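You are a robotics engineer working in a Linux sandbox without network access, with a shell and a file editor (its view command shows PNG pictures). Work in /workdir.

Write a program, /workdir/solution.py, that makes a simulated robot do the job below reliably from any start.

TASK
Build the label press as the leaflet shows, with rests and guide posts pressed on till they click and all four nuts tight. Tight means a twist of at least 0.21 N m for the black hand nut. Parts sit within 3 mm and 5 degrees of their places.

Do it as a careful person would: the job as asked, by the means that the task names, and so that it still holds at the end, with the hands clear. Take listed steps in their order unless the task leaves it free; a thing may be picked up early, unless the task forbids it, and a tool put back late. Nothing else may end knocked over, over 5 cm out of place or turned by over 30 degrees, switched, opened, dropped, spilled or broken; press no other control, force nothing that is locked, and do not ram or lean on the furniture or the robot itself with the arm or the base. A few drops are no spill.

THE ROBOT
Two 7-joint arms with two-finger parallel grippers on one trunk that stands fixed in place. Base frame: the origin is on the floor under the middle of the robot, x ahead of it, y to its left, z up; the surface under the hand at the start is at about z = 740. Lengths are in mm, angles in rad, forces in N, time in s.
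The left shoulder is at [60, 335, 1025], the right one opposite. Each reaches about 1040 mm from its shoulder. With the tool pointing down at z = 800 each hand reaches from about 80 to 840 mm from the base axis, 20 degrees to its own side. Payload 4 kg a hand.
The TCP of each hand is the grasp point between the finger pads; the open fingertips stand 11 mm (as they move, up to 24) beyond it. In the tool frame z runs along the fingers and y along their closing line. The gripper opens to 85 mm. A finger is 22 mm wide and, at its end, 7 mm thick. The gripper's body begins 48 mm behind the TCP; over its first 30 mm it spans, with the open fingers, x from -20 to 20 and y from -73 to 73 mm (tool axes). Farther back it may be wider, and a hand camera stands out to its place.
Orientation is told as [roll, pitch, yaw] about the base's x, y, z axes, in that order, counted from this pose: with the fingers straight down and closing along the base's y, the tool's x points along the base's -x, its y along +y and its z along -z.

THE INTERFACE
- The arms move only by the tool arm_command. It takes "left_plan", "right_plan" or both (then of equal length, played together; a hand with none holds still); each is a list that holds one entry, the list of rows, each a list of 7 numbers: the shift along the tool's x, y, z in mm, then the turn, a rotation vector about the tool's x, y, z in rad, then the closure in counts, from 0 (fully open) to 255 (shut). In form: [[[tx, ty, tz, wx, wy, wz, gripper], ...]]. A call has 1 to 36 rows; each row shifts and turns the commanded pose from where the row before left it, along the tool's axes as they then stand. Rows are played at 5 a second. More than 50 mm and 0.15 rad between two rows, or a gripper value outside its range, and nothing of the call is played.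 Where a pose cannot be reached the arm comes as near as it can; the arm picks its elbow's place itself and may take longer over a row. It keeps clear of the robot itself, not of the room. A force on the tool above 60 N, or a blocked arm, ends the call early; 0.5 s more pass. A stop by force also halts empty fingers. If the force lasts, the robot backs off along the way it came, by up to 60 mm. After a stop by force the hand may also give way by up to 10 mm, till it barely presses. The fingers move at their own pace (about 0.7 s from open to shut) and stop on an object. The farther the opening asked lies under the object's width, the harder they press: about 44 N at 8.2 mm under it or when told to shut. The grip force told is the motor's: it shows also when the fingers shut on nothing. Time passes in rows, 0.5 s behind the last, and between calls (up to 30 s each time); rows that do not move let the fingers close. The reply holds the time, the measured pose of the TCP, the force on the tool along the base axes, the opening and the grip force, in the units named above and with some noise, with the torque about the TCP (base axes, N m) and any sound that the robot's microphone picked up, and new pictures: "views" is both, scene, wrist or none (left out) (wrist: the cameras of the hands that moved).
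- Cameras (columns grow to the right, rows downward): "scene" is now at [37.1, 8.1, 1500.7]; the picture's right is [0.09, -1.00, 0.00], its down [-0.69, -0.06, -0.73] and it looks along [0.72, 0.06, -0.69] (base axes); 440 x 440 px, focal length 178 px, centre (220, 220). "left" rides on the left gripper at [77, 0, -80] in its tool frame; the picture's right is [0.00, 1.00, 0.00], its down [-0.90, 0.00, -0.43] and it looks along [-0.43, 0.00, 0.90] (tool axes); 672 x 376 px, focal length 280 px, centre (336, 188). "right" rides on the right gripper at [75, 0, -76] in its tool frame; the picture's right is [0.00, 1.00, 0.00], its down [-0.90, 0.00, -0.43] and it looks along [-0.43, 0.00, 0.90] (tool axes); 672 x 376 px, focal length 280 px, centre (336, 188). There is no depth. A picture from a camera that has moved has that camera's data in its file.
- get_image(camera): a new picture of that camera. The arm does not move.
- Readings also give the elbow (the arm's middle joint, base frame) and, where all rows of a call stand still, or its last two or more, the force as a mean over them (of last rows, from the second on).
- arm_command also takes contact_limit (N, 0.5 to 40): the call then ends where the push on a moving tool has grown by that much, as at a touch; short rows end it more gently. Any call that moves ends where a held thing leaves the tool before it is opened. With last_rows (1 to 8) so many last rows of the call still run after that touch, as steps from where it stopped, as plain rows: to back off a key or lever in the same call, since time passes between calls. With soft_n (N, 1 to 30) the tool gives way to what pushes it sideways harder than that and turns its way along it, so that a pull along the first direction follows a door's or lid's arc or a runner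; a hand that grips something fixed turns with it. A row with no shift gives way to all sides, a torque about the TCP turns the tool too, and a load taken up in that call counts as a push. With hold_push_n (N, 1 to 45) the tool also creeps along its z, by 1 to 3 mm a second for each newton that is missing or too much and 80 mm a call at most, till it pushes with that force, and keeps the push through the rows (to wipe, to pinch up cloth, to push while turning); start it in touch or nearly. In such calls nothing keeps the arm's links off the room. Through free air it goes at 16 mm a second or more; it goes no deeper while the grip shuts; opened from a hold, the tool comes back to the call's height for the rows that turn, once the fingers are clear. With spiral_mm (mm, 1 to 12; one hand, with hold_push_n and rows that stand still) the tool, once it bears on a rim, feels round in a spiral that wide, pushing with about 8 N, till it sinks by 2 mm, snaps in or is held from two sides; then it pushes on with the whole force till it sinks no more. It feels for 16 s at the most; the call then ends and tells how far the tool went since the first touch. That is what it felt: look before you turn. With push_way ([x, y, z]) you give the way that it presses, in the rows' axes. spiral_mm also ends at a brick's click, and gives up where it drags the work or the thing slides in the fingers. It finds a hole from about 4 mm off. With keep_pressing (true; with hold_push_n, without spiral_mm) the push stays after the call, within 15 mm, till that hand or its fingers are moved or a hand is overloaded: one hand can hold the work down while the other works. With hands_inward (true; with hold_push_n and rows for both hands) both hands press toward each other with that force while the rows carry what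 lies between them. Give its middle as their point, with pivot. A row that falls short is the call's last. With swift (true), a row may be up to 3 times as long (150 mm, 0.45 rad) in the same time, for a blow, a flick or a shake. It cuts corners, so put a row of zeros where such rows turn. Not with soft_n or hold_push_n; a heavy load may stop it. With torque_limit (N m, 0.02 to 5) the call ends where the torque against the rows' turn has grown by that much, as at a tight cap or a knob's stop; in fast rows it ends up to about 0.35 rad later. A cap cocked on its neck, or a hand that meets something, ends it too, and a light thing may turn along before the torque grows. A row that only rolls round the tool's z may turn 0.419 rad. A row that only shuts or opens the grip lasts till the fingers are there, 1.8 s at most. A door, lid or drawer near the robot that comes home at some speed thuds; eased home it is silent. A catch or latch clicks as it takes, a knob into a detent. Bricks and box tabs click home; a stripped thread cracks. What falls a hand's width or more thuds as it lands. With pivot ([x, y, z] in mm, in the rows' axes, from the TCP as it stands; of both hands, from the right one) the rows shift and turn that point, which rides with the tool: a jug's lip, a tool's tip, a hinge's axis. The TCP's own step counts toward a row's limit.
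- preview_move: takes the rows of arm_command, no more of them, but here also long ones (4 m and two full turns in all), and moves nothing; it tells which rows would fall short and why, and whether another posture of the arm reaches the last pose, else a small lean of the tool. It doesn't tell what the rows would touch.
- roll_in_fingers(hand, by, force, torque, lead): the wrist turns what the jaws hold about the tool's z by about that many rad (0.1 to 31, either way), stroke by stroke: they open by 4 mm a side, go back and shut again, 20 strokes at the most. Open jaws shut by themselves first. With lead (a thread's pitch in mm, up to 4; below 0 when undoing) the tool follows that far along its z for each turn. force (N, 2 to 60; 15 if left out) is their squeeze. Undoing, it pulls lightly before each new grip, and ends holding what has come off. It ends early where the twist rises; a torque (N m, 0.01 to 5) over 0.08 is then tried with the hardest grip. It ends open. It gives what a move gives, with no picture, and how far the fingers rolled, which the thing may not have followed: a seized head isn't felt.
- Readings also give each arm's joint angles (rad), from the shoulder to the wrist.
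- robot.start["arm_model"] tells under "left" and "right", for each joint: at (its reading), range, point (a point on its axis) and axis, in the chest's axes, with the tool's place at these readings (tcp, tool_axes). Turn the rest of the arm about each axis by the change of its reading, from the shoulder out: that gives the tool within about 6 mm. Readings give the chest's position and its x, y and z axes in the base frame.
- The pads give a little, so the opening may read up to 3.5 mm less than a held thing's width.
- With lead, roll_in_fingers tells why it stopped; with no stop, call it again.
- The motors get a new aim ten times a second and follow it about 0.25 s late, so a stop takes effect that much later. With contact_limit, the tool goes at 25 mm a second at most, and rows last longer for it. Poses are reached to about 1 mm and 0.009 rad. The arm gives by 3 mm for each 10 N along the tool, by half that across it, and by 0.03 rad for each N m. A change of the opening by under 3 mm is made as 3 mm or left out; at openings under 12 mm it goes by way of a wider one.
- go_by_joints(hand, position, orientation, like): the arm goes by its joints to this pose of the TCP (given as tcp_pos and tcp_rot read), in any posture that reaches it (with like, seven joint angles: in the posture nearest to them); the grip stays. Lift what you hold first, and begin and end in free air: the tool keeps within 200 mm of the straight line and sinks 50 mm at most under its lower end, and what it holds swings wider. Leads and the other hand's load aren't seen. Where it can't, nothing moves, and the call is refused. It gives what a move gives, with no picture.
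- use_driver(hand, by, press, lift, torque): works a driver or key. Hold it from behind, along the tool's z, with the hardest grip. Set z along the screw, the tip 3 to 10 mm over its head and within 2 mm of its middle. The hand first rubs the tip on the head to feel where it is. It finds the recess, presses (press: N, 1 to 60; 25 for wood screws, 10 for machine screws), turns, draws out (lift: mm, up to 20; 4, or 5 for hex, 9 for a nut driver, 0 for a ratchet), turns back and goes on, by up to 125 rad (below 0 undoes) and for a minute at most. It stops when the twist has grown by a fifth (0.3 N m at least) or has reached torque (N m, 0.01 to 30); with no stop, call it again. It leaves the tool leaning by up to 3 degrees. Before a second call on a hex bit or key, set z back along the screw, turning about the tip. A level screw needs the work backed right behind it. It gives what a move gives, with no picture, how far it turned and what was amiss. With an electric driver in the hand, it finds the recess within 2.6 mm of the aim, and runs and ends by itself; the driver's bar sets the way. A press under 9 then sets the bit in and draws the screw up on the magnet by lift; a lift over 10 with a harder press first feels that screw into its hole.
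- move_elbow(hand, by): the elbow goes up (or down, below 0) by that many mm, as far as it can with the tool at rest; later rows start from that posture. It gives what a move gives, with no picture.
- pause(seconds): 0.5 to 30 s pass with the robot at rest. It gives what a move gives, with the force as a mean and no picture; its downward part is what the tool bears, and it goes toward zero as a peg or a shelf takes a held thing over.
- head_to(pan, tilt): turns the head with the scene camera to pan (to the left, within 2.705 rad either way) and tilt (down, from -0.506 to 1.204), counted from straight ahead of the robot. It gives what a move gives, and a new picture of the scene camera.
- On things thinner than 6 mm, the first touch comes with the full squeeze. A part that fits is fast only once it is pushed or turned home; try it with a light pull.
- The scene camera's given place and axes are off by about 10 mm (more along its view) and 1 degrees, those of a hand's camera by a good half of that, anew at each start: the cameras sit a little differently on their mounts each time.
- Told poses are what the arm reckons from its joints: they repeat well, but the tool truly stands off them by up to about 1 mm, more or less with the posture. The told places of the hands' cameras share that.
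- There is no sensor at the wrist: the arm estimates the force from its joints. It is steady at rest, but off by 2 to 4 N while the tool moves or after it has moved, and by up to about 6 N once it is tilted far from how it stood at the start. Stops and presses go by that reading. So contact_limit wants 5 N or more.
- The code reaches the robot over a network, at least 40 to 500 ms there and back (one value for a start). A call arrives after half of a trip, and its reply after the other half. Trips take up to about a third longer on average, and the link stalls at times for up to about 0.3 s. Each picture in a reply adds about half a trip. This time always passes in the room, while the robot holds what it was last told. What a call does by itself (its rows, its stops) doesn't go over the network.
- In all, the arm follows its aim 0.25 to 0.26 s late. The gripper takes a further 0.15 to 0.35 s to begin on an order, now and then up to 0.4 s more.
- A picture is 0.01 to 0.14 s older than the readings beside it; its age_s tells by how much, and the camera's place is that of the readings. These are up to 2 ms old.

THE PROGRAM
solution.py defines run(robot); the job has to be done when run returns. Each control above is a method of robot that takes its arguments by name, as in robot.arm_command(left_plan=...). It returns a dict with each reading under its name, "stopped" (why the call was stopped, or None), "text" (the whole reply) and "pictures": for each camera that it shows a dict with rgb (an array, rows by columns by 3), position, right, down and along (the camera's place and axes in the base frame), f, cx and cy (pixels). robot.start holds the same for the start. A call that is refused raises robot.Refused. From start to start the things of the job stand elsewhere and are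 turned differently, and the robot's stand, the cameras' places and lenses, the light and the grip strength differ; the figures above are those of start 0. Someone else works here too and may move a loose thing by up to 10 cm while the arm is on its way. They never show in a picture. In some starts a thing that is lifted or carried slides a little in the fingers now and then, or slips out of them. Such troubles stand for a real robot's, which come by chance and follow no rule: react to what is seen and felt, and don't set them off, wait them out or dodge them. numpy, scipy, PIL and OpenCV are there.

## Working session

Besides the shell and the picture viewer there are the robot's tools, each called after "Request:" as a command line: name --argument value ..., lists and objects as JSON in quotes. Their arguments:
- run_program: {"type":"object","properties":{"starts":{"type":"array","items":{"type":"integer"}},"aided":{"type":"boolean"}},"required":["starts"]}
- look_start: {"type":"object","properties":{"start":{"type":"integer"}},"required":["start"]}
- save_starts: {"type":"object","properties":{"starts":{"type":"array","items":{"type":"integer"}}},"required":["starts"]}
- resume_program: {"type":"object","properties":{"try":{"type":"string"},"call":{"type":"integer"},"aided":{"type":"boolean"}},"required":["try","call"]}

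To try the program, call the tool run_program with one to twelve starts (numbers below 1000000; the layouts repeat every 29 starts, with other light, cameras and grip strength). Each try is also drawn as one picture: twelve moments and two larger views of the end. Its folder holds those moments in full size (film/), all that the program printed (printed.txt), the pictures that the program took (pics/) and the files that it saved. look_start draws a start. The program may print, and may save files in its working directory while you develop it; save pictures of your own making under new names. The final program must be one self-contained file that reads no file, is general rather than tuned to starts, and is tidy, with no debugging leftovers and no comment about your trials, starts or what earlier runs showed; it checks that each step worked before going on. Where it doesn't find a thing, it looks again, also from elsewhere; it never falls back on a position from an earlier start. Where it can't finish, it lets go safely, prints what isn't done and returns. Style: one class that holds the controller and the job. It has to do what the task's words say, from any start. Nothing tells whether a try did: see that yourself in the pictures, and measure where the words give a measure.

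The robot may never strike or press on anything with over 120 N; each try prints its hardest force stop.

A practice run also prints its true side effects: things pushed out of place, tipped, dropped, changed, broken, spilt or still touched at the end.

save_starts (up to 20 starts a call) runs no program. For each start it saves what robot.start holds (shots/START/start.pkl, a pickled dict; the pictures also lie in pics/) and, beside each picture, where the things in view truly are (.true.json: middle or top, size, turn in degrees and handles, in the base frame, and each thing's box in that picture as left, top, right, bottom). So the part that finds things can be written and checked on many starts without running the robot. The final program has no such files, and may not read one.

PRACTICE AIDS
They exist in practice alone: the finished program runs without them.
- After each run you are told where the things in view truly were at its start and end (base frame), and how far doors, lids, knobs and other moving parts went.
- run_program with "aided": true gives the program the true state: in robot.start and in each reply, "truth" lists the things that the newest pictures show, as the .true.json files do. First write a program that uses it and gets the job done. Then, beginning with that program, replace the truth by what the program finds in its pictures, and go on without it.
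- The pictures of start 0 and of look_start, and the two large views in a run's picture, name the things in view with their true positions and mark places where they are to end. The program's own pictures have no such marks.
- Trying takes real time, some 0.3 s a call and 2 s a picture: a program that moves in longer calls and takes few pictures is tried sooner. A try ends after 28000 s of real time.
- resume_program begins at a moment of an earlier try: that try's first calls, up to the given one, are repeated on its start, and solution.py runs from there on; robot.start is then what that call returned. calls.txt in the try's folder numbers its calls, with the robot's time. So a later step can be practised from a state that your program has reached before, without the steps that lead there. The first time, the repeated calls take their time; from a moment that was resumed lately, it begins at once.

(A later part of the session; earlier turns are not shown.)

```bash
cd /workdir && cat src/e_find.py
```

```text
# ---------------------------------------------------------------- finding parts by colour

def colour_masks(view):
    """One mask for each colour of part, with the light's cast and level taken from the table."""
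    if view.masks is None:
        r, g, b = np.moveaxis(view.image + 1, 2, 0)
        table = (r < 0.92 * g) & (r > 0.62 * g) & (b < 0.95 * g) & (b > 0.62 * g) & (g > 60)
        level = np.median(view.image[table], 0) if table.mean() > 0.01 else (120, 152, 117)
        r, g, b = 0.79 * r / level[0], g / level[1], 0.77 * b / level[2]
        grey = (np.abs(r / g - 1.02) < 0.13) & (np.abs(b / g - 0.98) < 0.16)
        yellow = (r > 0.85 * g) & (r < 1.7 * g) & (b < 0.62 * g) & (b < 0.5 * r) & (g > 0.25)
        masks = {
            "table": table,
            "brown": (r > 1.12 * g) & (r < 1.7 * g) & (b > 0.7 * g) & (g < 0.9) & (g > 0.15),
            "wood": (r > 1.1 * g) & (r < 1.6 * g) & (b < 0.8 * g) & (b > 0.35 * g) & (g > 0.45),
            "steel": grey & (g > 0.45),
            "white": grey & (g > 0.8),
            "yellow": yellow,
            "brass": yellow | ((r > 0.9 * g) & (b < 1.1 * g) & (g > 0.9)),
            "blue": (b > 1.25 * g) & (b > 1.6 * r),
            "red": (r > 1.9 * g) & (r > 0.15),
            "black": ((grey & (g < 0.75)) | (np.maximum(r, g) < 0.3)) & (r < 1.22 * b),
        }
        view.masks = {name: mask.astype(np.float32) for name, mask in masks.items()}
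        enclosed = cv2.morphologyEx(view.masks["black"], cv2.MORPH_CLOSE, np.ones((23, 23)))
        view.masks["black"][yellow & (enclosed > 0)] = 1          # a nut's brass middle
    return view.masks


def colour_share(view, form, frame, others=(), colour=None):
    """How much of what should show of a shape has this colour, or else its own."""
    points = surface_of(body_of(form))
    points = points[~hidden(form, points, carry(inverse(frame), view.camera[:3, 3]))]
    points = carry(frame, points)
    points = points[in_sight(view, points, others)]
    if not len(points):
        return 0.0
    return pick_up(colour_masks(view)[colour or form.colour], project(view, points)[None]).mean()


def lookalikes(view, form, things):
    """The pieces of the things that show in a shape's colour."""
    return [(piece, frame) for other, frame in things for piece in pieces_of(other)
            if other.colour == form.colour
            or colour_share(view, piece, frame, colour=form.colour) > 0.6]


def colour_peaks(view, form, level, others, count):
    """Poses on a level at which a shape's footprint covers its colour, best first."""
    size = radius_of(form)
    cell = max(1.5, size / 30)
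    x0, x1, y0, y1 = TABLE_AREA
    grid = np.stack(np.meshgrid(np.arange(x0 - 50, x1, cell), np.arange(y0, y1, cell), [level],
                                indexing="ij"), -1)[:, :, 0]
    pixels = project(view, grid)
    inside = ((pixels > 0) & (pixels < view.image.shape[1::-1])).all(2)
    if not inside.any():
        return []
    window = np.ix_(inside.any(1), inside.any(0))
    grid, pixels, inside = grid[window], pixels[window], inside[window]
    colour = pick_up(colour_masks(view)[form.colour], pixels) * (inside & (grid[..., 0] > x0))
    coloured = colour > 0
    colour[coloured] *= in_sight(view, grid[coloured], others)
    ticks = np.arange(-int(size / cell) - 3, int(size / cell) + 4) * cell
    below = np.stack(np.meshgrid(ticks, ticks, [-100], indexing="ij"), -1).reshape(-1, 3)
    yaws = np.arange(0, min(form.period, np.pi) - 0.01, ROUND if size < 40 else rad(6))
    scores = []
    for yaw in yaws:
        core = hidden(body_of(form), carry(flat(0, 0, 0, -yaw), below),
                      np.array([0, 0, 1e6]), slack=0).astype(np.float32).reshape(len(ticks), -1)
        rim = cv2.dilate(core, np.ones((7, 7))) - core
        scores.append(cv2.filter2D(colour, -1, core / core.sum() - 0.6 * rim / rim.sum(),
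                                   borderType=cv2.BORDER_CONSTANT))
    score, best = np.max(scores, 0), np.argmax(scores, 0)
    peaks = []
    while len(peaks) < count and score.max() > 0.25:
        at = np.unravel_index(score.argmax(), score.shape)
        peaks.append(flat(*grid[at], yaws[best[at]]))
        score[norm(grid - grid[at]) < max(12, 0.3 * size)] = 0
    return peaks


def refit(view, form, frame, reach, others=()):
    """A part at rest, looked for within reach mm of the frame; gives what fit gives."""
    about = pose(frame[:3, 3])
    step = 0 if form.period == ROUND and abs(frame[2, 2]) > 0.99 else 1.5 / radius_of(form)
    turns = np.arange(-3, 4) * step if step else [0]
    frames = [about @ flat(0, 0, 0, turn) @ inverse(about) @ frame for turn in turns]
    frame = search(view, form, frames, reach, others)
    return fit([view], form, frame, (3, 3, 0.2, 0, 0, step), others, about=pose(frame[:3, 3]))


def shows_whole(view, form, frame, others=()):
    """Whether a part would lie within the picture, near enough and mostly uncovered."""
    pixels, eye = project(view, carry(frame, form.edges[:, :3])), view.camera[:3, 3]
    points = carry(frame, inside_of(form))
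    points = points[points[:, 2] >= np.median(points[:, 2])][::5]
    return (((pixels > 2) & (pixels < np.array(view.image.shape[1::-1]) - 3)).all()
            and norm(frame[:2, 3] - eye[:2]) < eye[2] - frame[2, 3]
            and in_sight(view, points, others).mean() > 0.7)


def confirm(view, form, frame, reach, others=(), least=0.75):
    """The share of a part's edges that show near the frame (0 if it isn't there), and its pose."""
    frame, share, _ = refit(view, form, frame, reach, others)
    there = (share > least and shows_whole(view, form, frame, others)
             and (share > 0.9 or colour_share(view, form, frame, others) > 0.2))
    return share * there, frame


def detect(view, form, others=()):
    """The poses of the parts of a kind that the view shows upright on the table, best first."""
    found = [confirm(view, form, peak @ flat(0, 0, -form.face, turn), 6 + 0.15 * radius_of(form),
                     others)
             for peak in colour_peaks(view, form, TABLE + form.face, others, form.count + 3)
             for turn in ((0, np.pi) if form.period > np.pi else (0,))]
    return [frame for share, frame in sorted(found, key=lambda item: -item[0]) if share]


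def stray_colour(view, form, things):
    """The mask of a shape's colour without the hand and the known parts of its kind.
    It counts half where some other known thing has that colour."""
    mask = colour_masks(view)[form.colour].copy()
    points = on_level(view, np.c_[columns, rows], TABLE)
    new = in_sight(view, points, [thing for thing in things if thing[0] is form])
    mask[rows, columns] = (new * (points[:, 0] > TABLE_AREA[0])
                           * (0.5 + 0.5 * in_sight(view, points, lookalikes(view, form, things))))
    return cv2.GaussianBlur(cv2.morphologyEx(mask, cv2.MORPH_CLOSE, np.ones((5, 5))), (0, 0), 1.5)


def places_to_try(view, form, spot, things):
    """Points around a spot at which a part that has fallen may lie, the nearest first."""
    peaks = colour_peaks(view, form, TABLE + 10, lookalikes(view, form, things), 40)
    points = [peak[:3, 3] for peak in peaks if norm(peak[:2, 3] - spot[:2]) < 150
              and peak[0, 3] < 900 + radius_of(form)]
    return sorted(points[:3], key=lambda point: norm(point - spot))


def likely_poses(views, form, near, things):
    """Poses of any tilt near a place that suit a shape's colour and edges, best first.
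    A swarm of random poses is shaken less and less, while the worse ones are dropped."""
    masks = [stray_colour(view, form, things) for view in views]
    chance, count, middle = np.random.default_rng(0), 20000, middle_of(form)
    body = chance.choice(inside_of(form), 60) - middle
    ground = cv2.erode(height_map(things), np.ones((5, 5)))
    edges = chance.choice(form.edges, 80, False, form.edges[:, 7] / form.edges[:, 7].sum())

    def worth(places, turns, with_edges):
        axes, places = turns.transpose(0, 2, 1), places[:, None]
        points, total = body @ axes + places, 0
        for view, mask in zip(views, masks):
            total += pick_up(mask, project(view, points)).mean(1)
            if with_edges:
                eyes = ((view.camera[:3, 3] - places) @ turns + middle).repeat(len(edges), 1)
                behind = hidden(form, np.tile(edges[:, :3], (len(turns), 1)), np.vstack(eyes))
                match = edge_match(view, (edges[:, :3] - middle) @ axes + places,
                                   edges[:, 3:6] @ axes)
                total += 1.5 * (~behind.reshape(match.shape) * (match - 0.1)).mean(1)
        return total / len(views) - 0.5 * np.maximum(depths_in(ground, points), 0).mean(1)

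    def shaken(turns, by):
        return Rotation.from_rotvec(chance.normal(0, by, (len(turns), 3))).as_matrix() @ turns

    places = chance.uniform((-50, -50, 0), (50, 50, 90), (count, 3)) + (*near[:2], TABLE)
    tilts = chance.choice((0.1, 3 if form.tumbles else 0.4), (count, 1))
    turns = shaken(shaken(np.tile(np.eye(3), (count, 1, 1)), tilts), (0, 0, 10))
    for with_edges, steps, keeps in ((False, (10, 2), (3000, 500)), (True, (3, 0.4), (500, 40))):
        scores = worth(places, turns, with_edges)
        for step, keep in zip(np.geomspace(*steps, 40), np.geomspace(*keeps, 40)):
            best = np.argsort(-scores)[:int(keep)]
            places, turns, scores = places[best], turns[best], scores[best]
            new_places = places + chance.normal(0, step / 2, places.shape)
            new_turns = shaken(turns, step / radius_of(form))
            new_scores = worth(new_places, new_turns, with_edges)
            gain = new_scores > scores
            places[gain], turns[gain] = new_places[gain], new_turns[gain]
            scores[gain] = new_scores[gain]
    return [pose(places[i], turns[i]) @ pose(-middle)
            for i in np.argsort(-scores) if scores[i] > 0.3]


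def levelled(form, frame):
    """The nearest pose in which a part lies flat on one of its faces."""
    up = frame[2, :3]
    on_its_side = form.period == ROUND and abs(up[2]) < 0.7
    face = up * ((1, 1, 0) if on_its_side else np.abs(up) == np.abs(up).max())
    axis = np.cross(face / norm(face), up)
    return about_point(frame, middle_of(form), axis / np.sinc(np.arcsin(norm(axis)) / np.pi))


def grounded(form, frame):
    """The pose set onto the table or the board, if it is nearly there."""
    gap = min((lowest(form, frame) - level for level in (TABLE, BOARD_TOP)), key=abs)
    return raised(frame, -gap) if -5 < gap < 3 else frame


def socket_shows(view, frame):
    """Above 0 where a dark socket shows in a part's underside, below 0 where it should and
    does not; 0 where the underside is turned away."""
    eye = carry(inverse(frame), view.camera[:3, 3])
    points = carry(frame, [(0, 0, 0), (7, 0, 0), (-7, 0, 0), (0, 7, 0), (0, -7, 0)])
    mouth, *rim = pick_up(view.image, project(view, points)[None])[0].sum(1) + 1
    return (eye[2] < -0.2 * norm(eye)) * max(0.8 - mouth / np.median(rim), -0.3)


def detect_fallen(views, form, near, things):
    """The pose of a part that lies in any way near a place, or None."""
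    middle, size, starts = middle_of(form), radius_of(form), []

    def tried(start):
        frame, share, count = fit(views, form, start, (5, 5, 5, *[4 / size] * 3), things,
                                  about=pose(carry(start, middle)))
        if lowest(form, frame) < TABLE - 5 or any(overlap((form, frame), it) for it in things):
            share = 0
        favour = 0.02 * frame[2, 2] + 0.4 * form.clicks * sum(socket_shows(view, frame)
                                                              for view in views)
        return (share > 0.7, (share - 0.6) * count * (1 + favour)), frame

    turns = [(0, 0, 0), (0, 0, 2)]
    if form.tumbles:
        turns = [(0, 0, 0), (2, 0, 0), (1, 0, 0), (-1, 0, 0), (0, 1, 0), (0, -1, 0)]
    for rough in likely_poses(views, form, near, things):
        if len(starts) < 48 and not any(alike(rough, start, 2, 2 / size) for start in starts):
            starts += [about_point(start, middle, QUARTER * np.array(turn))
                       for start in (rough, levelled(form, rough)) for turn in turns]
    if not starts:
        return None
    best = max(map(tried, starts), key=lambda item: item[0])
    starts = [grounded(form, levelled(form, best[1])) @ pose(shift)
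              for shift in 2.5 * np.vstack([np.eye(3), -np.eye(3), np.zeros(3)])]
    (found, _), frame = max(best, *map(tried, starts), key=lambda item: item[0])
    if alike(frame, levelled(form, frame), 1e3, 1.5 / size):
        frame = levelled(form, frame)
    return grounded(form, frame) if found else None


def table_edge(view):
    """The x at which the table begins."""
    x, y = view.camera[0, 3] + np.arange(-150, 0), view.camera[1, 3] + np.arange(-250, 251, 5)
    grid = np.stack(np.meshgrid(x, y, [TABLE], indexing="ij"), -1)[:, :, 0]
    share = pick_up(colour_masks(view)["table"], project(view, grid)).mean(1)
    return x[np.nonzero(share < 0.15 * share.max())[0].max(initial=0)]


def on_table(board):
    return flat(*board[:2, 3], BOARD_TOP, yaw_of(board))


def sight_board(view, guess, turns):
    """The board near the guess, as a camera shows it whose pose is only roughly known."""
    frames = [shifted(guess, (0, 0, z)) @ flat(0, 0, 0, turn)
              for z in range(-20, 21, 5) for turn in turns]
    frame = search(view, BOARD, frames, 20)
    return fit([view], BOARD, frame, (5, 5, 5, 0.02, 0.02, 0.02), (), (5, 4, 3, 2, 1.5))


def detect_board(view):
    """The board's pose, or None."""
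    for peak in colour_peaks(view, BOARD, BOARD_TOP, (), 2):
        for quarters in (0, 2, 1, 3):
            frame, share, count = sight_board(view, peak @ flat(0, 0, 0, quarters * QUARTER),
                                              np.arange(-4, 5) * 0.02)
            if share > 0.8 and count > 150:
                return on_table(frame)
    return None
```

```bash
cd /workdir && cat src/g_ctl.py src/h_1_look.py
```

```text
# ---------------------------------------------------------------- the controller and the job

FINGERS_DOWN = np.diag([-1.0, 1.0, -1.0])
SHORT = "fell short"


class PressBuilder:
    """Drives the two arms and builds the press. A loose part has a frame, a fitted one a place
    on the board, a missing one neither. What does not work out raises RuntimeError."""

    def __init__(self, robot):
        self.robot = robot
        self.reading = robot.start
        self.aim = {hand: self.tool(hand) for hand in SIDE}
        self.closure = {hand: 0.0 for hand in SIDE}
        self.mount = {hand: inverse(self.tool(hand)) @ camera_pose(robot.start["pictures"][hand])
                      for hand in SIDE}
        self.offset = {hand: np.eye(4) for hand in SIDE}
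        self.board = self.board_home = None
        self.edge = np.inf
        self.parts = [SimpleNamespace(form=form, frame=None, place=None, last=None, fallen=False)
                      for form in PARTS for _ in range(form.count)]
        self.held = None
        self.clicked = False
        self.misses, self.chance = 0, np.random.default_rng(0)

    # ------------------------------------------------------------ moving

    def tool(self, hand):
        turn = Rotation.from_euler("xyz", self.reading[hand + "_tcp_rot"]).as_matrix()
        return pose(self.reading[hand + "_tcp_pos"], turn @ FINGERS_DOWN)

    def opening(self, hand):
        return self.reading[hand + "_opening"]

    def call(self, control, **arguments):
        """Works a control; gives why it stopped early, or an empty text."""
        self.reading = getattr(self.robot, control)(**arguments)
        self.clicked |= bool(re.search(r"heard:.*(snap|click)", self.reading["text"]))
        return self.reading["stopped"] or ""

    def play(self, ways, **options):
        """Takes each hand through its tool poses, one a row; gives why it stopped early."""
        stopped = ""
        for first in range(0, max(len(poses) for poses in ways.values()), 36):
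            plans = {}
            for hand, poses in ways.items():
                poses = [self.aim[hand], *poses[first:first + 36]]
                steps = [inverse(a) @ b for a, b in zip(poses, poses[1:])]
                plans[hand + "_plan"] = [[[*step[:3, 3].tolist(), *turn_of(step).tolist(),
                                           self.closure[hand]] for step in steps]]
            stopped = self.call("arm_command", **plans, **options)
            for hand, poses in ways.items():
                self.aim[hand] = poses[first:first + 36][-1]
                if not alike(self.tool(hand), self.aim[hand], 15, 0.1):
                    stopped = stopped or SHORT
            if stopped:
                self.aim.update({hand: self.tool(hand) for hand in ways})
            if self.held and ("left the tool" in stopped or not self.grips(self.held)):
                plan, self.held = self.held, None
                self.lose(plan.part, self.tool(plan.hand) @ plan.held)
                raise RuntimeError(f"the {plan.part.form.name} slipped out of the fingers")
            if stopped:
                break
        return stopped

    def move(self, hand, *goals, step=42.0, **options):
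        poses = [self.aim[hand]]
        for goal in goals:
            poses += way(poses[-1], goal, step)
        poses = [within_reach(hand, tool) for tool in poses[1:] + poses[-1:]]
        return self.play({hand: poses}, **options)

    def touch(self, hand, goal, limit, step=1.5):
        """Goes toward the goal till it meets that force; gives the height that is left."""
        self.aim[hand] = self.tool(hand)
        self.move(hand, goal, step=step, contact_limit=limit)
        return self.tool(hand)[2, 3] - goal[2, 3]

    def travel(self, hand, goal):
        """Goes up clear of everything, across, and down to the goal. If the arm falls short,
        it tries once more from its usual posture."""
        for again in (False, True):
            if again:
                self.settle(hand)
            stopped = self.move(hand, at_least(self.aim[hand], 870), at_least(goal, 870), goal)
            if not stopped:
                return
            if stopped != SHORT:
                raise RuntimeError(f"the {hand} arm met something on its way")

    def set_jaws(self, hand, opening):
        self.closure[hand] = closure_for(opening)
        self.play({hand: [self.aim[hand]]})

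    def home(self, hand):
        return tool_pose((490, 530 * SIDE[hand], 980), 0, LEAN)

    def park(self, *hands):
        for hand in hands:
            if not alike(self.aim[hand], self.home(hand), 30, 0.2):
                self.travel(hand, self.home(hand))

    def go_over(self, hand, goal):
        """Brings an empty hand to the goal, open, with the other one out of the way."""
        self.park(*(other for other in SIDE if other != hand))
        self.closure[hand] = 0.0
        self.travel(hand, goal)

    def settle(self, hand):
        """Takes the arm home in its usual posture, with the camera riding on top of the hand."""
        goal = self.home(hand)
        if self.aim[hand][2, 3] < 950:
            self.move(hand, at_least(self.aim[hand], 900), goal)
        angles = Rotation.from_matrix(goal[:3, :3] @ FINGERS_DOWN).as_euler("xyz")
        self.call("go_by_joints", hand=hand, position=goal[:3, 3].tolist(),
                  orientation=angles.tolist(), like=[0, 0.4, 0, 1.8, 0, 0.5, 0])
        self.aim[hand] = self.tool(hand)

    # ------------------------------------------------------------ looking

    def look(self, hand):
        picture = self.robot.get_image(camera=hand)["pictures"][hand]
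        told = camera_pose(picture)
        return SimpleNamespace(
            image=cv2.GaussianBlur(picture["rgb"].astype(np.float32), (0, 0), 0.6),
            f=picture["f"], centre=np.array([picture["cx"], picture["cy"]]) - 0.5, grain=4.0,
            told=told, camera=told @ self.offset[hand], tool=self.tool(hand),
            opening=self.opening(hand), tensor=None, masks=None)

    def look_at(self, hand, target, distance, heading=0.0, lean=LEAN):
        """Looks at the target with the hand's camera, or from as near to there as it can."""
        tool = tool_pose((0, 0, 0), heading, lean)
        tool = shifted(tool, target - carry(tool @ self.mount[hand], (0, 0, distance)))
        self.go_over(hand, within_reach(hand, at_least(tool, 848), REACH - 10))
        return self.look(hand)

    def look_round(self, point):
        """Close views of a point from above and from three sides."""
        hand = "left" if point[1] > 0 else "right"
        views = [self.look_at(hand, point, 220, bearing(hand, point) + rad(heading), rad(lean))
                 for heading, lean in ((0, 25), (-65, 55), (0, 0), (65, 55))]
        self.settle(hand)
        return views

    def loose(self, form=None):
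        return [part for part in self.parts
                if part.frame is not None and (form is None or part.form is form)]

    def fitted(self):
        return [part for part in self.parts if part.place is not None]

    def filled(self, place):
        return any(alike(part.place, place, 1, 1) for part in self.fitted())

    def missing(self):
        return [part for part in self.parts if part.frame is None and part.place is None
                and not (self.held and self.held.part is part)]

    def things(self, but=None):
        """The board and all the known parts, each as (shape, pose)."""
        poses = [(part, self.board @ part.place) for part in self.fitted()]
        poses += [(part, part.frame) for part in self.loose()]
        if self.held:
            poses.append((self.held.part, self.tool(self.held.hand) @ self.held.held))
        return [(BOARD, self.board)] + [(part.form, frame) for part, frame in poses
                                        if part is not but]

    def lose(self, part, frame, fallen=True):
        """Notes that a part is somewhere near the frame; a fallen one may lie in any way."""
        part.frame, part.place, part.last, part.fallen = None, None, frame[:3, 3], fallen

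    def take_in(self, view, wanted=None):
        """Brings the poses of the loose parts up to date; the wanted one has to show."""
        for part in self.loose():
            others = self.things(but=part)
            if part is wanted or shows_whole(view, part.form, part.frame, others):
                share, frame = confirm(view, part.form, part.frame, 7, others, 0.62)
                if share:
                    part.frame = frame
                elif part is wanted or colour_share(view, part.form, part.frame, others) < 0.15:
                    self.lose(part, part.frame, fallen=False)
        for form in PARTS:
            parts = [part for part in self.missing() if part.form is form and not part.fallen]
            for frame in detect(view, form, self.things()) if parts else ():
                if parts and not any(overlap((form, frame), thing) for thing in self.things()):
                    parts.pop(0).frame = frame

    def look_closely(self, part, point):
        """Makes out from several sides whether, and how, a missing part lies near a point."""
        views = self.look_round(point)
        if distance_to(BOARD, self.board, np.array([point])) < 40:
            with suppress(RuntimeError):
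                self.see_board(views[0])
        frame = detect_fallen(views, part.form, point, self.things())
        if frame is not None:
            part.frame, part.fallen = frame, False

    def find(self, part):
        """Looks for a missing part, first where it last was, then all over the table."""
        spots = np.array([(x, y, TABLE) for x in (620, 820) for y in range(-500, 501, 200)])
        if part.last is not None:
            spots = [part.last, *sorted(spots, key=lambda spot: norm(spot - part.last))]
        tried = []
        for closely, spot in product((True,) if part.fallen else (False, True), spots):
            hand = "left" if spot[1] > 0 else "right"
            view = self.look_at(hand, spot, 290, -0.4 * SIDE[hand] * closely)
            self.take_in(view)
            points = places_to_try(view, part.form, spot, self.things()) if closely else []
            for point in points + [spot] * (closely and spot is part.last):
                if part.frame is None and all(norm(point - other) > 25 for other in tried):
                    tried.append(point)
                    self.look_closely(part, point)
            if part.frame is not None:
                return
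        raise RuntimeError(f"a {part.form.name} cannot be found")

    def calibrate(self, hand):
        """Finds the board, and from several views of it how the camera truly sits on the hand."""
        side = SIDE[hand]
        for x, y in ((770, 0), (680, 0), (770, 150), (770, -150)):
            view = self.look_at(hand, (x, y, BOARD_TOP), 290, rad(-15) * side)
            board = detect_board(view)
            if board is not None:
                break
        else:
            raise RuntimeError("the board cannot be found")
        views, matches = [], []
        for ahead, distance, heading, lean in ((0, 0, 0, 0), (-30, 200, -70, 25), (0, 220, 20, 45),
                                               (-40, 190, -30, 8), (0, 190, -20, 30)):
            if distance:
                view = self.look_at(hand, board[:3, 3] + (ahead, 0, 0), distance,
                                    rad(heading) * side, rad(lean))
            frame, share, _ = sight_board(view, board, (-0.02, 0, 0.02))
            if share > 0.8:
                views.append(view)
                matches.append(match_edges(view, BOARD, frame, (), 1.5))
                self.offset[hand], board = solve_mount(views, matches, on_table(board))
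        errors = [np.median(np.abs(misfit(view, match, board, view.told @ self.offset[hand])))
                  for view, match in zip(views, matches)]
        if len(views) < 3 or max(errors) > 1.5:
            raise RuntimeError(f"the {hand} camera could not be calibrated")
        self.board = self.board_home = on_table(board)

    def survey(self):
        """Finds the board, the table's edge and the parts."""
        for hand in SIDE:
            self.settle(hand)
        for hand, side in SIDE.items():
            self.calibrate(hand)
            for x, y, heading in ((600, 60, -20), (620, 360, 0), (810, 330, 0)):
                view = self.look_at(hand, (x, y * side, TABLE), 290, rad(heading) * side)
                self.take_in(view)
                if x < 700:
                    self.edge = min(self.edge, table_edge(view))

    def see_board(self, view, others=(), reach=12):
        """The board's pose as this view shows it, with all that is fitted to it."""
        press = merged([(BOARD, np.zeros(3))]
                       + [(part.form, part.place[:3, 3]) for part in self.fitted()])
        spread = (3, 3, 1, 0.004, 0.004, 0.02)
        frame, share, count = fit([view], press, self.board, spread, others, (6, 4, 3, 2, 1.5))
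        if share < 0.6:
            turned = [self.board @ flat(0, 0, 0, turn)
                      for turn in np.arange(-reach // 4, reach // 4 + 1) * 0.015]
            frame = search(view, press, turned, reach, others)
            frame, share, count = fit([view], press, frame, spread, others)
        if share < 0.5 or count < 40:
            raise RuntimeError("the board is not where it was")
        self.board = on_table(frame)
        return frame
```

```bash
cd /workdir && cat src/h_2_hands.py
```

```text
    # ------------------------------------------------------------ picking up and setting down
    # A plan has the part, the hand, the width gripped, the opening to come with, and the tool's
    # pose in the part's frame; once the part is taken, held is the part's pose in the tool's.

    def obstacles(self, form, frame, but=None):
        """The points around a part's pose that the hand might meet."""
        points = points_of(self.things(but))
        points = points[points[:, 2] > lowest(form, frame) + 2]
        return points[norm(points - frame[:3, 3]) < 320]

    def variety(self):
        """A random cost that lets other grips have their turn after some have missed."""
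        return 15 * self.misses * self.chance.random()

    def plan(self, part, goal, leans=LEANS):
        """The best plan to bring an upright part to the goal, or None."""
        form, plans = part.form, []
        here, there = (self.obstacles(form, frame, part) for frame in (part.frame, goal))
        for hand, grip, lean in product(SIDE, form.grips, leans):
            tool, width = grip_pose(grip, lean), grip[4]
            drop, goal_turn = best_turn(hand, form, goal, tool, width + 8, there)
            for gap in (16, 9) if drop < np.inf else ():
                pick, turn = best_turn(hand, form, part.frame, tool, width + gap, here)
                plans.append(SimpleNamespace(
                    cost=(pick + drop + 16 - gap + 8 * abs(lean - leans[0]) + 0.03 * width
                          + self.variety()),
                    part=part, hand=hand, width=width, opening=width + gap, tool=turn @ tool,
                    goal_turn=goal_turn @ inverse(turn)))
        return cheapest(plans)

    def pick(self, plan):
        """Looks at the part from above and takes it; tells whether the hand now holds it."""
        hand, part, before = plan.hand, plan.part, plan.part.frame
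        for height in np.arange(HOVER, 200, 25):
            lookout = raised(before @ plan.tool, height)
            edges = carry(inverse(lookout @ self.mount[hand]) @ before, part.form.edges[:, :3])
            if (np.abs(edges[:, :2]) < edges[:, 2:] * (1.05, 0.55)).all():
                break
        self.go_over(hand, lookout)
        self.take_in(self.look(hand), part)
        return (not self.missing() and alike(before, part.frame, 12, 0.3)
                and awkwardness(hand, part.frame @ plan.tool, plan.opening,
                                self.obstacles(part.form, part.frame, part)) < np.inf
                and self.grasp(plan))

    def come_down(self, hand, tool, opening):
        """Brings the open fingers down round something; tells whether they got there."""
        self.aim[hand], self.closure[hand] = self.tool(hand), closure_for(opening)
        return not self.move(hand, raised(tool, 40)) and self.touch(hand, tool, 10, 4) < 3

    def grasp(self, plan):
        hand, part = plan.hand, plan.part
        if self.come_down(hand, part.frame @ plan.tool, plan.opening):
            self.set_jaws(hand, 0)
            if self.grips(plan):
                plan.held = inverse(self.tool(hand)) @ part.frame
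                plan.held[1, 3] = inverse(plan.tool)[1, 3]           # the fingers centre it
                self.held, part.frame, self.misses = plan, None, 0
                return True
        self.misses += 1
        self.let_go(hand, plan.opening)
        self.lose(part, part.frame)
        return False

    def grips(self, plan):
        return 0.7 * plan.width < self.opening(plan.hand) < plan.width + 4

    def let_go(self, hand, opening, height=HOVER):
        self.held = None
        self.set_jaws(hand, opening)
        self.move(hand, raised(self.aim[hand], height))

    def bring(self, plan, frame):
        """Carries the held part to a pose, just high enough to pass over everything."""
        hand = plan.hand
        start, goal = self.aim[hand], frame @ inverse(plan.held)
        load = points_of([(plan.part.form, plan.held), (hand_shape(round(plan.width)), np.eye(4))])
        across = skimming([within_reach(hand, tool) for tool in (start, *way(start, goal, 24))],
                          load, self.things(but=plan.part))
        tools = way(start, across[0], 20) + across[1:] + way(across[-1], goal, 20) + [goal]
        stopped = self.play({hand: [within_reach(hand, tool) for tool in tools]})
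        if stopped == SHORT:
            self.settle(hand)
        if stopped:
            raise RuntimeError(f"the {plan.part.form.name} could not be carried to its place")

    def put_down(self, plan, spot):
        """Sets the held part down on the table."""
        self.bring(plan, raised(spot, CLEARANCE))
        self.take_in(self.look(plan.hand))
        left = self.touch(plan.hand, raised(spot, -4) @ inverse(plan.held), 8, 2) - 4
        self.let_go(plan.hand, plan.opening)
        plan.part.frame = spot
        if abs(left) > 3 or tilt_of(spot) > 0.1:
            self.lose(plan.part, spot)

    def free_spots(self, part, near, stances, keep_clear=(), room=35):
        """Poses on the table with room around them for a part, the nearest first."""
        things = self.things(but=part) + list(keep_clear)
        places = [(x, y) for x in range(560, 860, 25) for y in range(-500, 501, 25)]
        for place, stance in product(sorted(places, key=lambda at: norm(at - near[:2])), stances):
            spot = pose((*place, 0), stance[:3, :3])
            spot = raised(spot, TABLE - lowest(part.form, spot))
            points = carry(spot, surface_of(part.form)[::5])
            if points[:, 0].min() > self.edge + 35 and all(
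                    distance_to(*thing, points) > room for thing in things):
                yield spot

    def set_aside(self, part, near, keep_clear=(), suits=None):
        """Moves a loose part to the nearest spot that suits; tells whether there is one."""
        stances = [flat(0, 0, 0, yaw) for yaw in np.arange(0, part.form.period - 0.01, QUARTER)]
        for spot in islice(self.free_spots(part, near, stances, keep_clear), 300):
            plan = (suits is None or suits(spot)) and self.plan(part, spot)
            if plan:
                if self.pick(plan):
                    self.put_down(plan, spot @ plan.goal_turn)
                return True
        return False

    def take(self, form, goal, leans):
        """Picks up a part of this kind that can be brought to the goal; gives the plan.
        One that no hand can bring there directly is first set down within reach."""
        def suits(spot):
            return self.plan(SimpleNamespace(form=form, frame=spot), goal, leans)

        for _ in range(8):
            self.account_for_parts()
            parts = sorted(self.loose(form), key=lambda part: norm((part.frame - goal)[:2, 3]))
            parts = [part for part in parts if lowest(form, part.frame) > TABLE + 5] or parts
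            plan = cheapest(self.plan(part, goal, leans) for part in parts)
            if plan and self.pick(plan):
                return plan
            if not plan and not any(self.set_aside(part, goal[:3, 3], (), suits) for part in parts):
                self.stand_up(parts[0])
        raise RuntimeError(f"a {form.name} could not be picked up")

    # ------------------------------------------------------------ parts that have fallen

    def turning_grips(self, part, frame, lean, new_lean):
        """Plans to take a part at one lean that make it more upright at another, if it differs."""
        form, here = part.form, self.obstacles(part.form, frame, part)
        for hand, gap, (tool, width, aside) in product(
                SIDE, (14, 8), level_grips(form, frame, lean, new_lean)):
            held = inverse(tool) @ frame
            stance = tool_pose((0, 0, 0), 0, new_lean) @ held
            useful = lean == new_lean or stance[2, 2] > frame[2, 2] + 0.5
            cost = awkwardness(hand, tool, width + gap, here) if useful else np.inf
            if cost < np.inf:
                height = carry(stance, middle_of(form))[2] - lowest(form, stance)
                yield SimpleNamespace(
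                    cost=cost - gap + 30 * aside + height + self.variety(),
                    part=part, hand=hand, width=width, opening=width + gap, tool=inverse(held),
                    stances=[flat(0, 0, 0, rad(turn)) @ stance for turn in (0, -80, 80)])

    def plan_turn(self, part, lean, new_lean):
        """The best plan to take a part at one lean and set it down at another, or None.
        A spot is preferred at which the part is upright or can be turned further."""
        def promising(spot):
            spot = levelled(part.form, spot)
            return tilt_of(spot) < 0.05 or any(
                any(self.turning_grips(part, spot, *leans)) for leans in QUARTER_TURNS)

        for plan in sorted(self.turning_grips(part, part.frame, lean, new_lean),
                           key=lambda plan: plan.cost):
            near = np.array([610, 335 * SIDE[plan.hand]])
            spots = [spot for spot in islice(self.free_spots(part, near, plan.stances, room=50), 30)
                     if awkwardness(plan.hand, spot @ plan.tool, plan.opening,
                                    self.obstacles(part.form, spot, part)) < np.inf]
            if spots:
                plan.spot = next(filter(promising, spots), spots[0])
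                return plan
        return None

    def stand_up(self, part):
        """Gives a part a quarter turn toward upright. If it leans or lies too awkwardly for
        that, just lays it down in the open, or else takes a neighbour out of the way."""
        plan = None
        if alike(part.frame, levelled(part.form, part.frame), 1, 0.01):
            plan = cheapest(self.plan_turn(part, *leans) for leans in QUARTER_TURNS)
        plan = plan or cheapest(self.plan_turn(part, lean, lean) for lean in (*LEANS, rad(50), 0))
        if not plan:
            return self.make_room(part)
        self.go_over(plan.hand, raised(part.frame @ plan.tool, HOVER))
        if self.grasp(plan):
            self.put_down(plan, plan.spot)
            self.lose(part, plan.spot)
            if plan.width < 12 and abs(plan.spot[2, 2]) < 0.5:
                self.lay_flat(plan)
        self.settle(plan.hand)

    def lay_flat(self, plan):
        """Nudges a thin part that has been set down on its edge over onto its face."""
        hand, tool = plan.hand, plan.spot @ plan.tool
        top = carry(plan.spot, surface_of(plan.part.form))[:, 2].max()
        tool = raised(tool, top - 6 - lowest(hand_shape(round(plan.opening)), tool))
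        away = tool[:3, 1] * np.sign(tool[:2, 1] @ (1, 0.5 * SIDE[hand]))
        self.move(hand, tool, shifted(tool, away * (15 + (top - TABLE) / 2)), contact_limit=15)
        self.let_go(hand, plan.opening)

    def make_room(self, part):
        """Sets aside the nearest of the loose parts that stand close to this one."""
        def gap(other):
            return distance_to(part.form, part.frame, points_of([(other.form, other.frame)]))

        for other in sorted(self.loose(), key=gap):
            if (other is not part and gap(other) < 30 and tilt_of(other.frame) < 0.05
                    and self.set_aside(other, other.frame[:3, 3])):
                return
        self.lose(part, part.frame)
        raise RuntimeError(f"a {part.form.name} lies where it cannot be gripped")

    def account_for_parts(self):
        """Finds the parts that are missing and stands up those that have fallen over."""
        for _ in range(len(self.parts) + 8):
            toppled = [part for part in self.loose()
                       if tilt_of(part.frame) > (0.05 if part.form.tumbles else 0.6)]
            if self.missing():
                self.find(self.missing()[0])
            elif toppled:
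                self.stand_up(toppled[0])
            else:
                return
        raise RuntimeError("a part keeps falling over")
```

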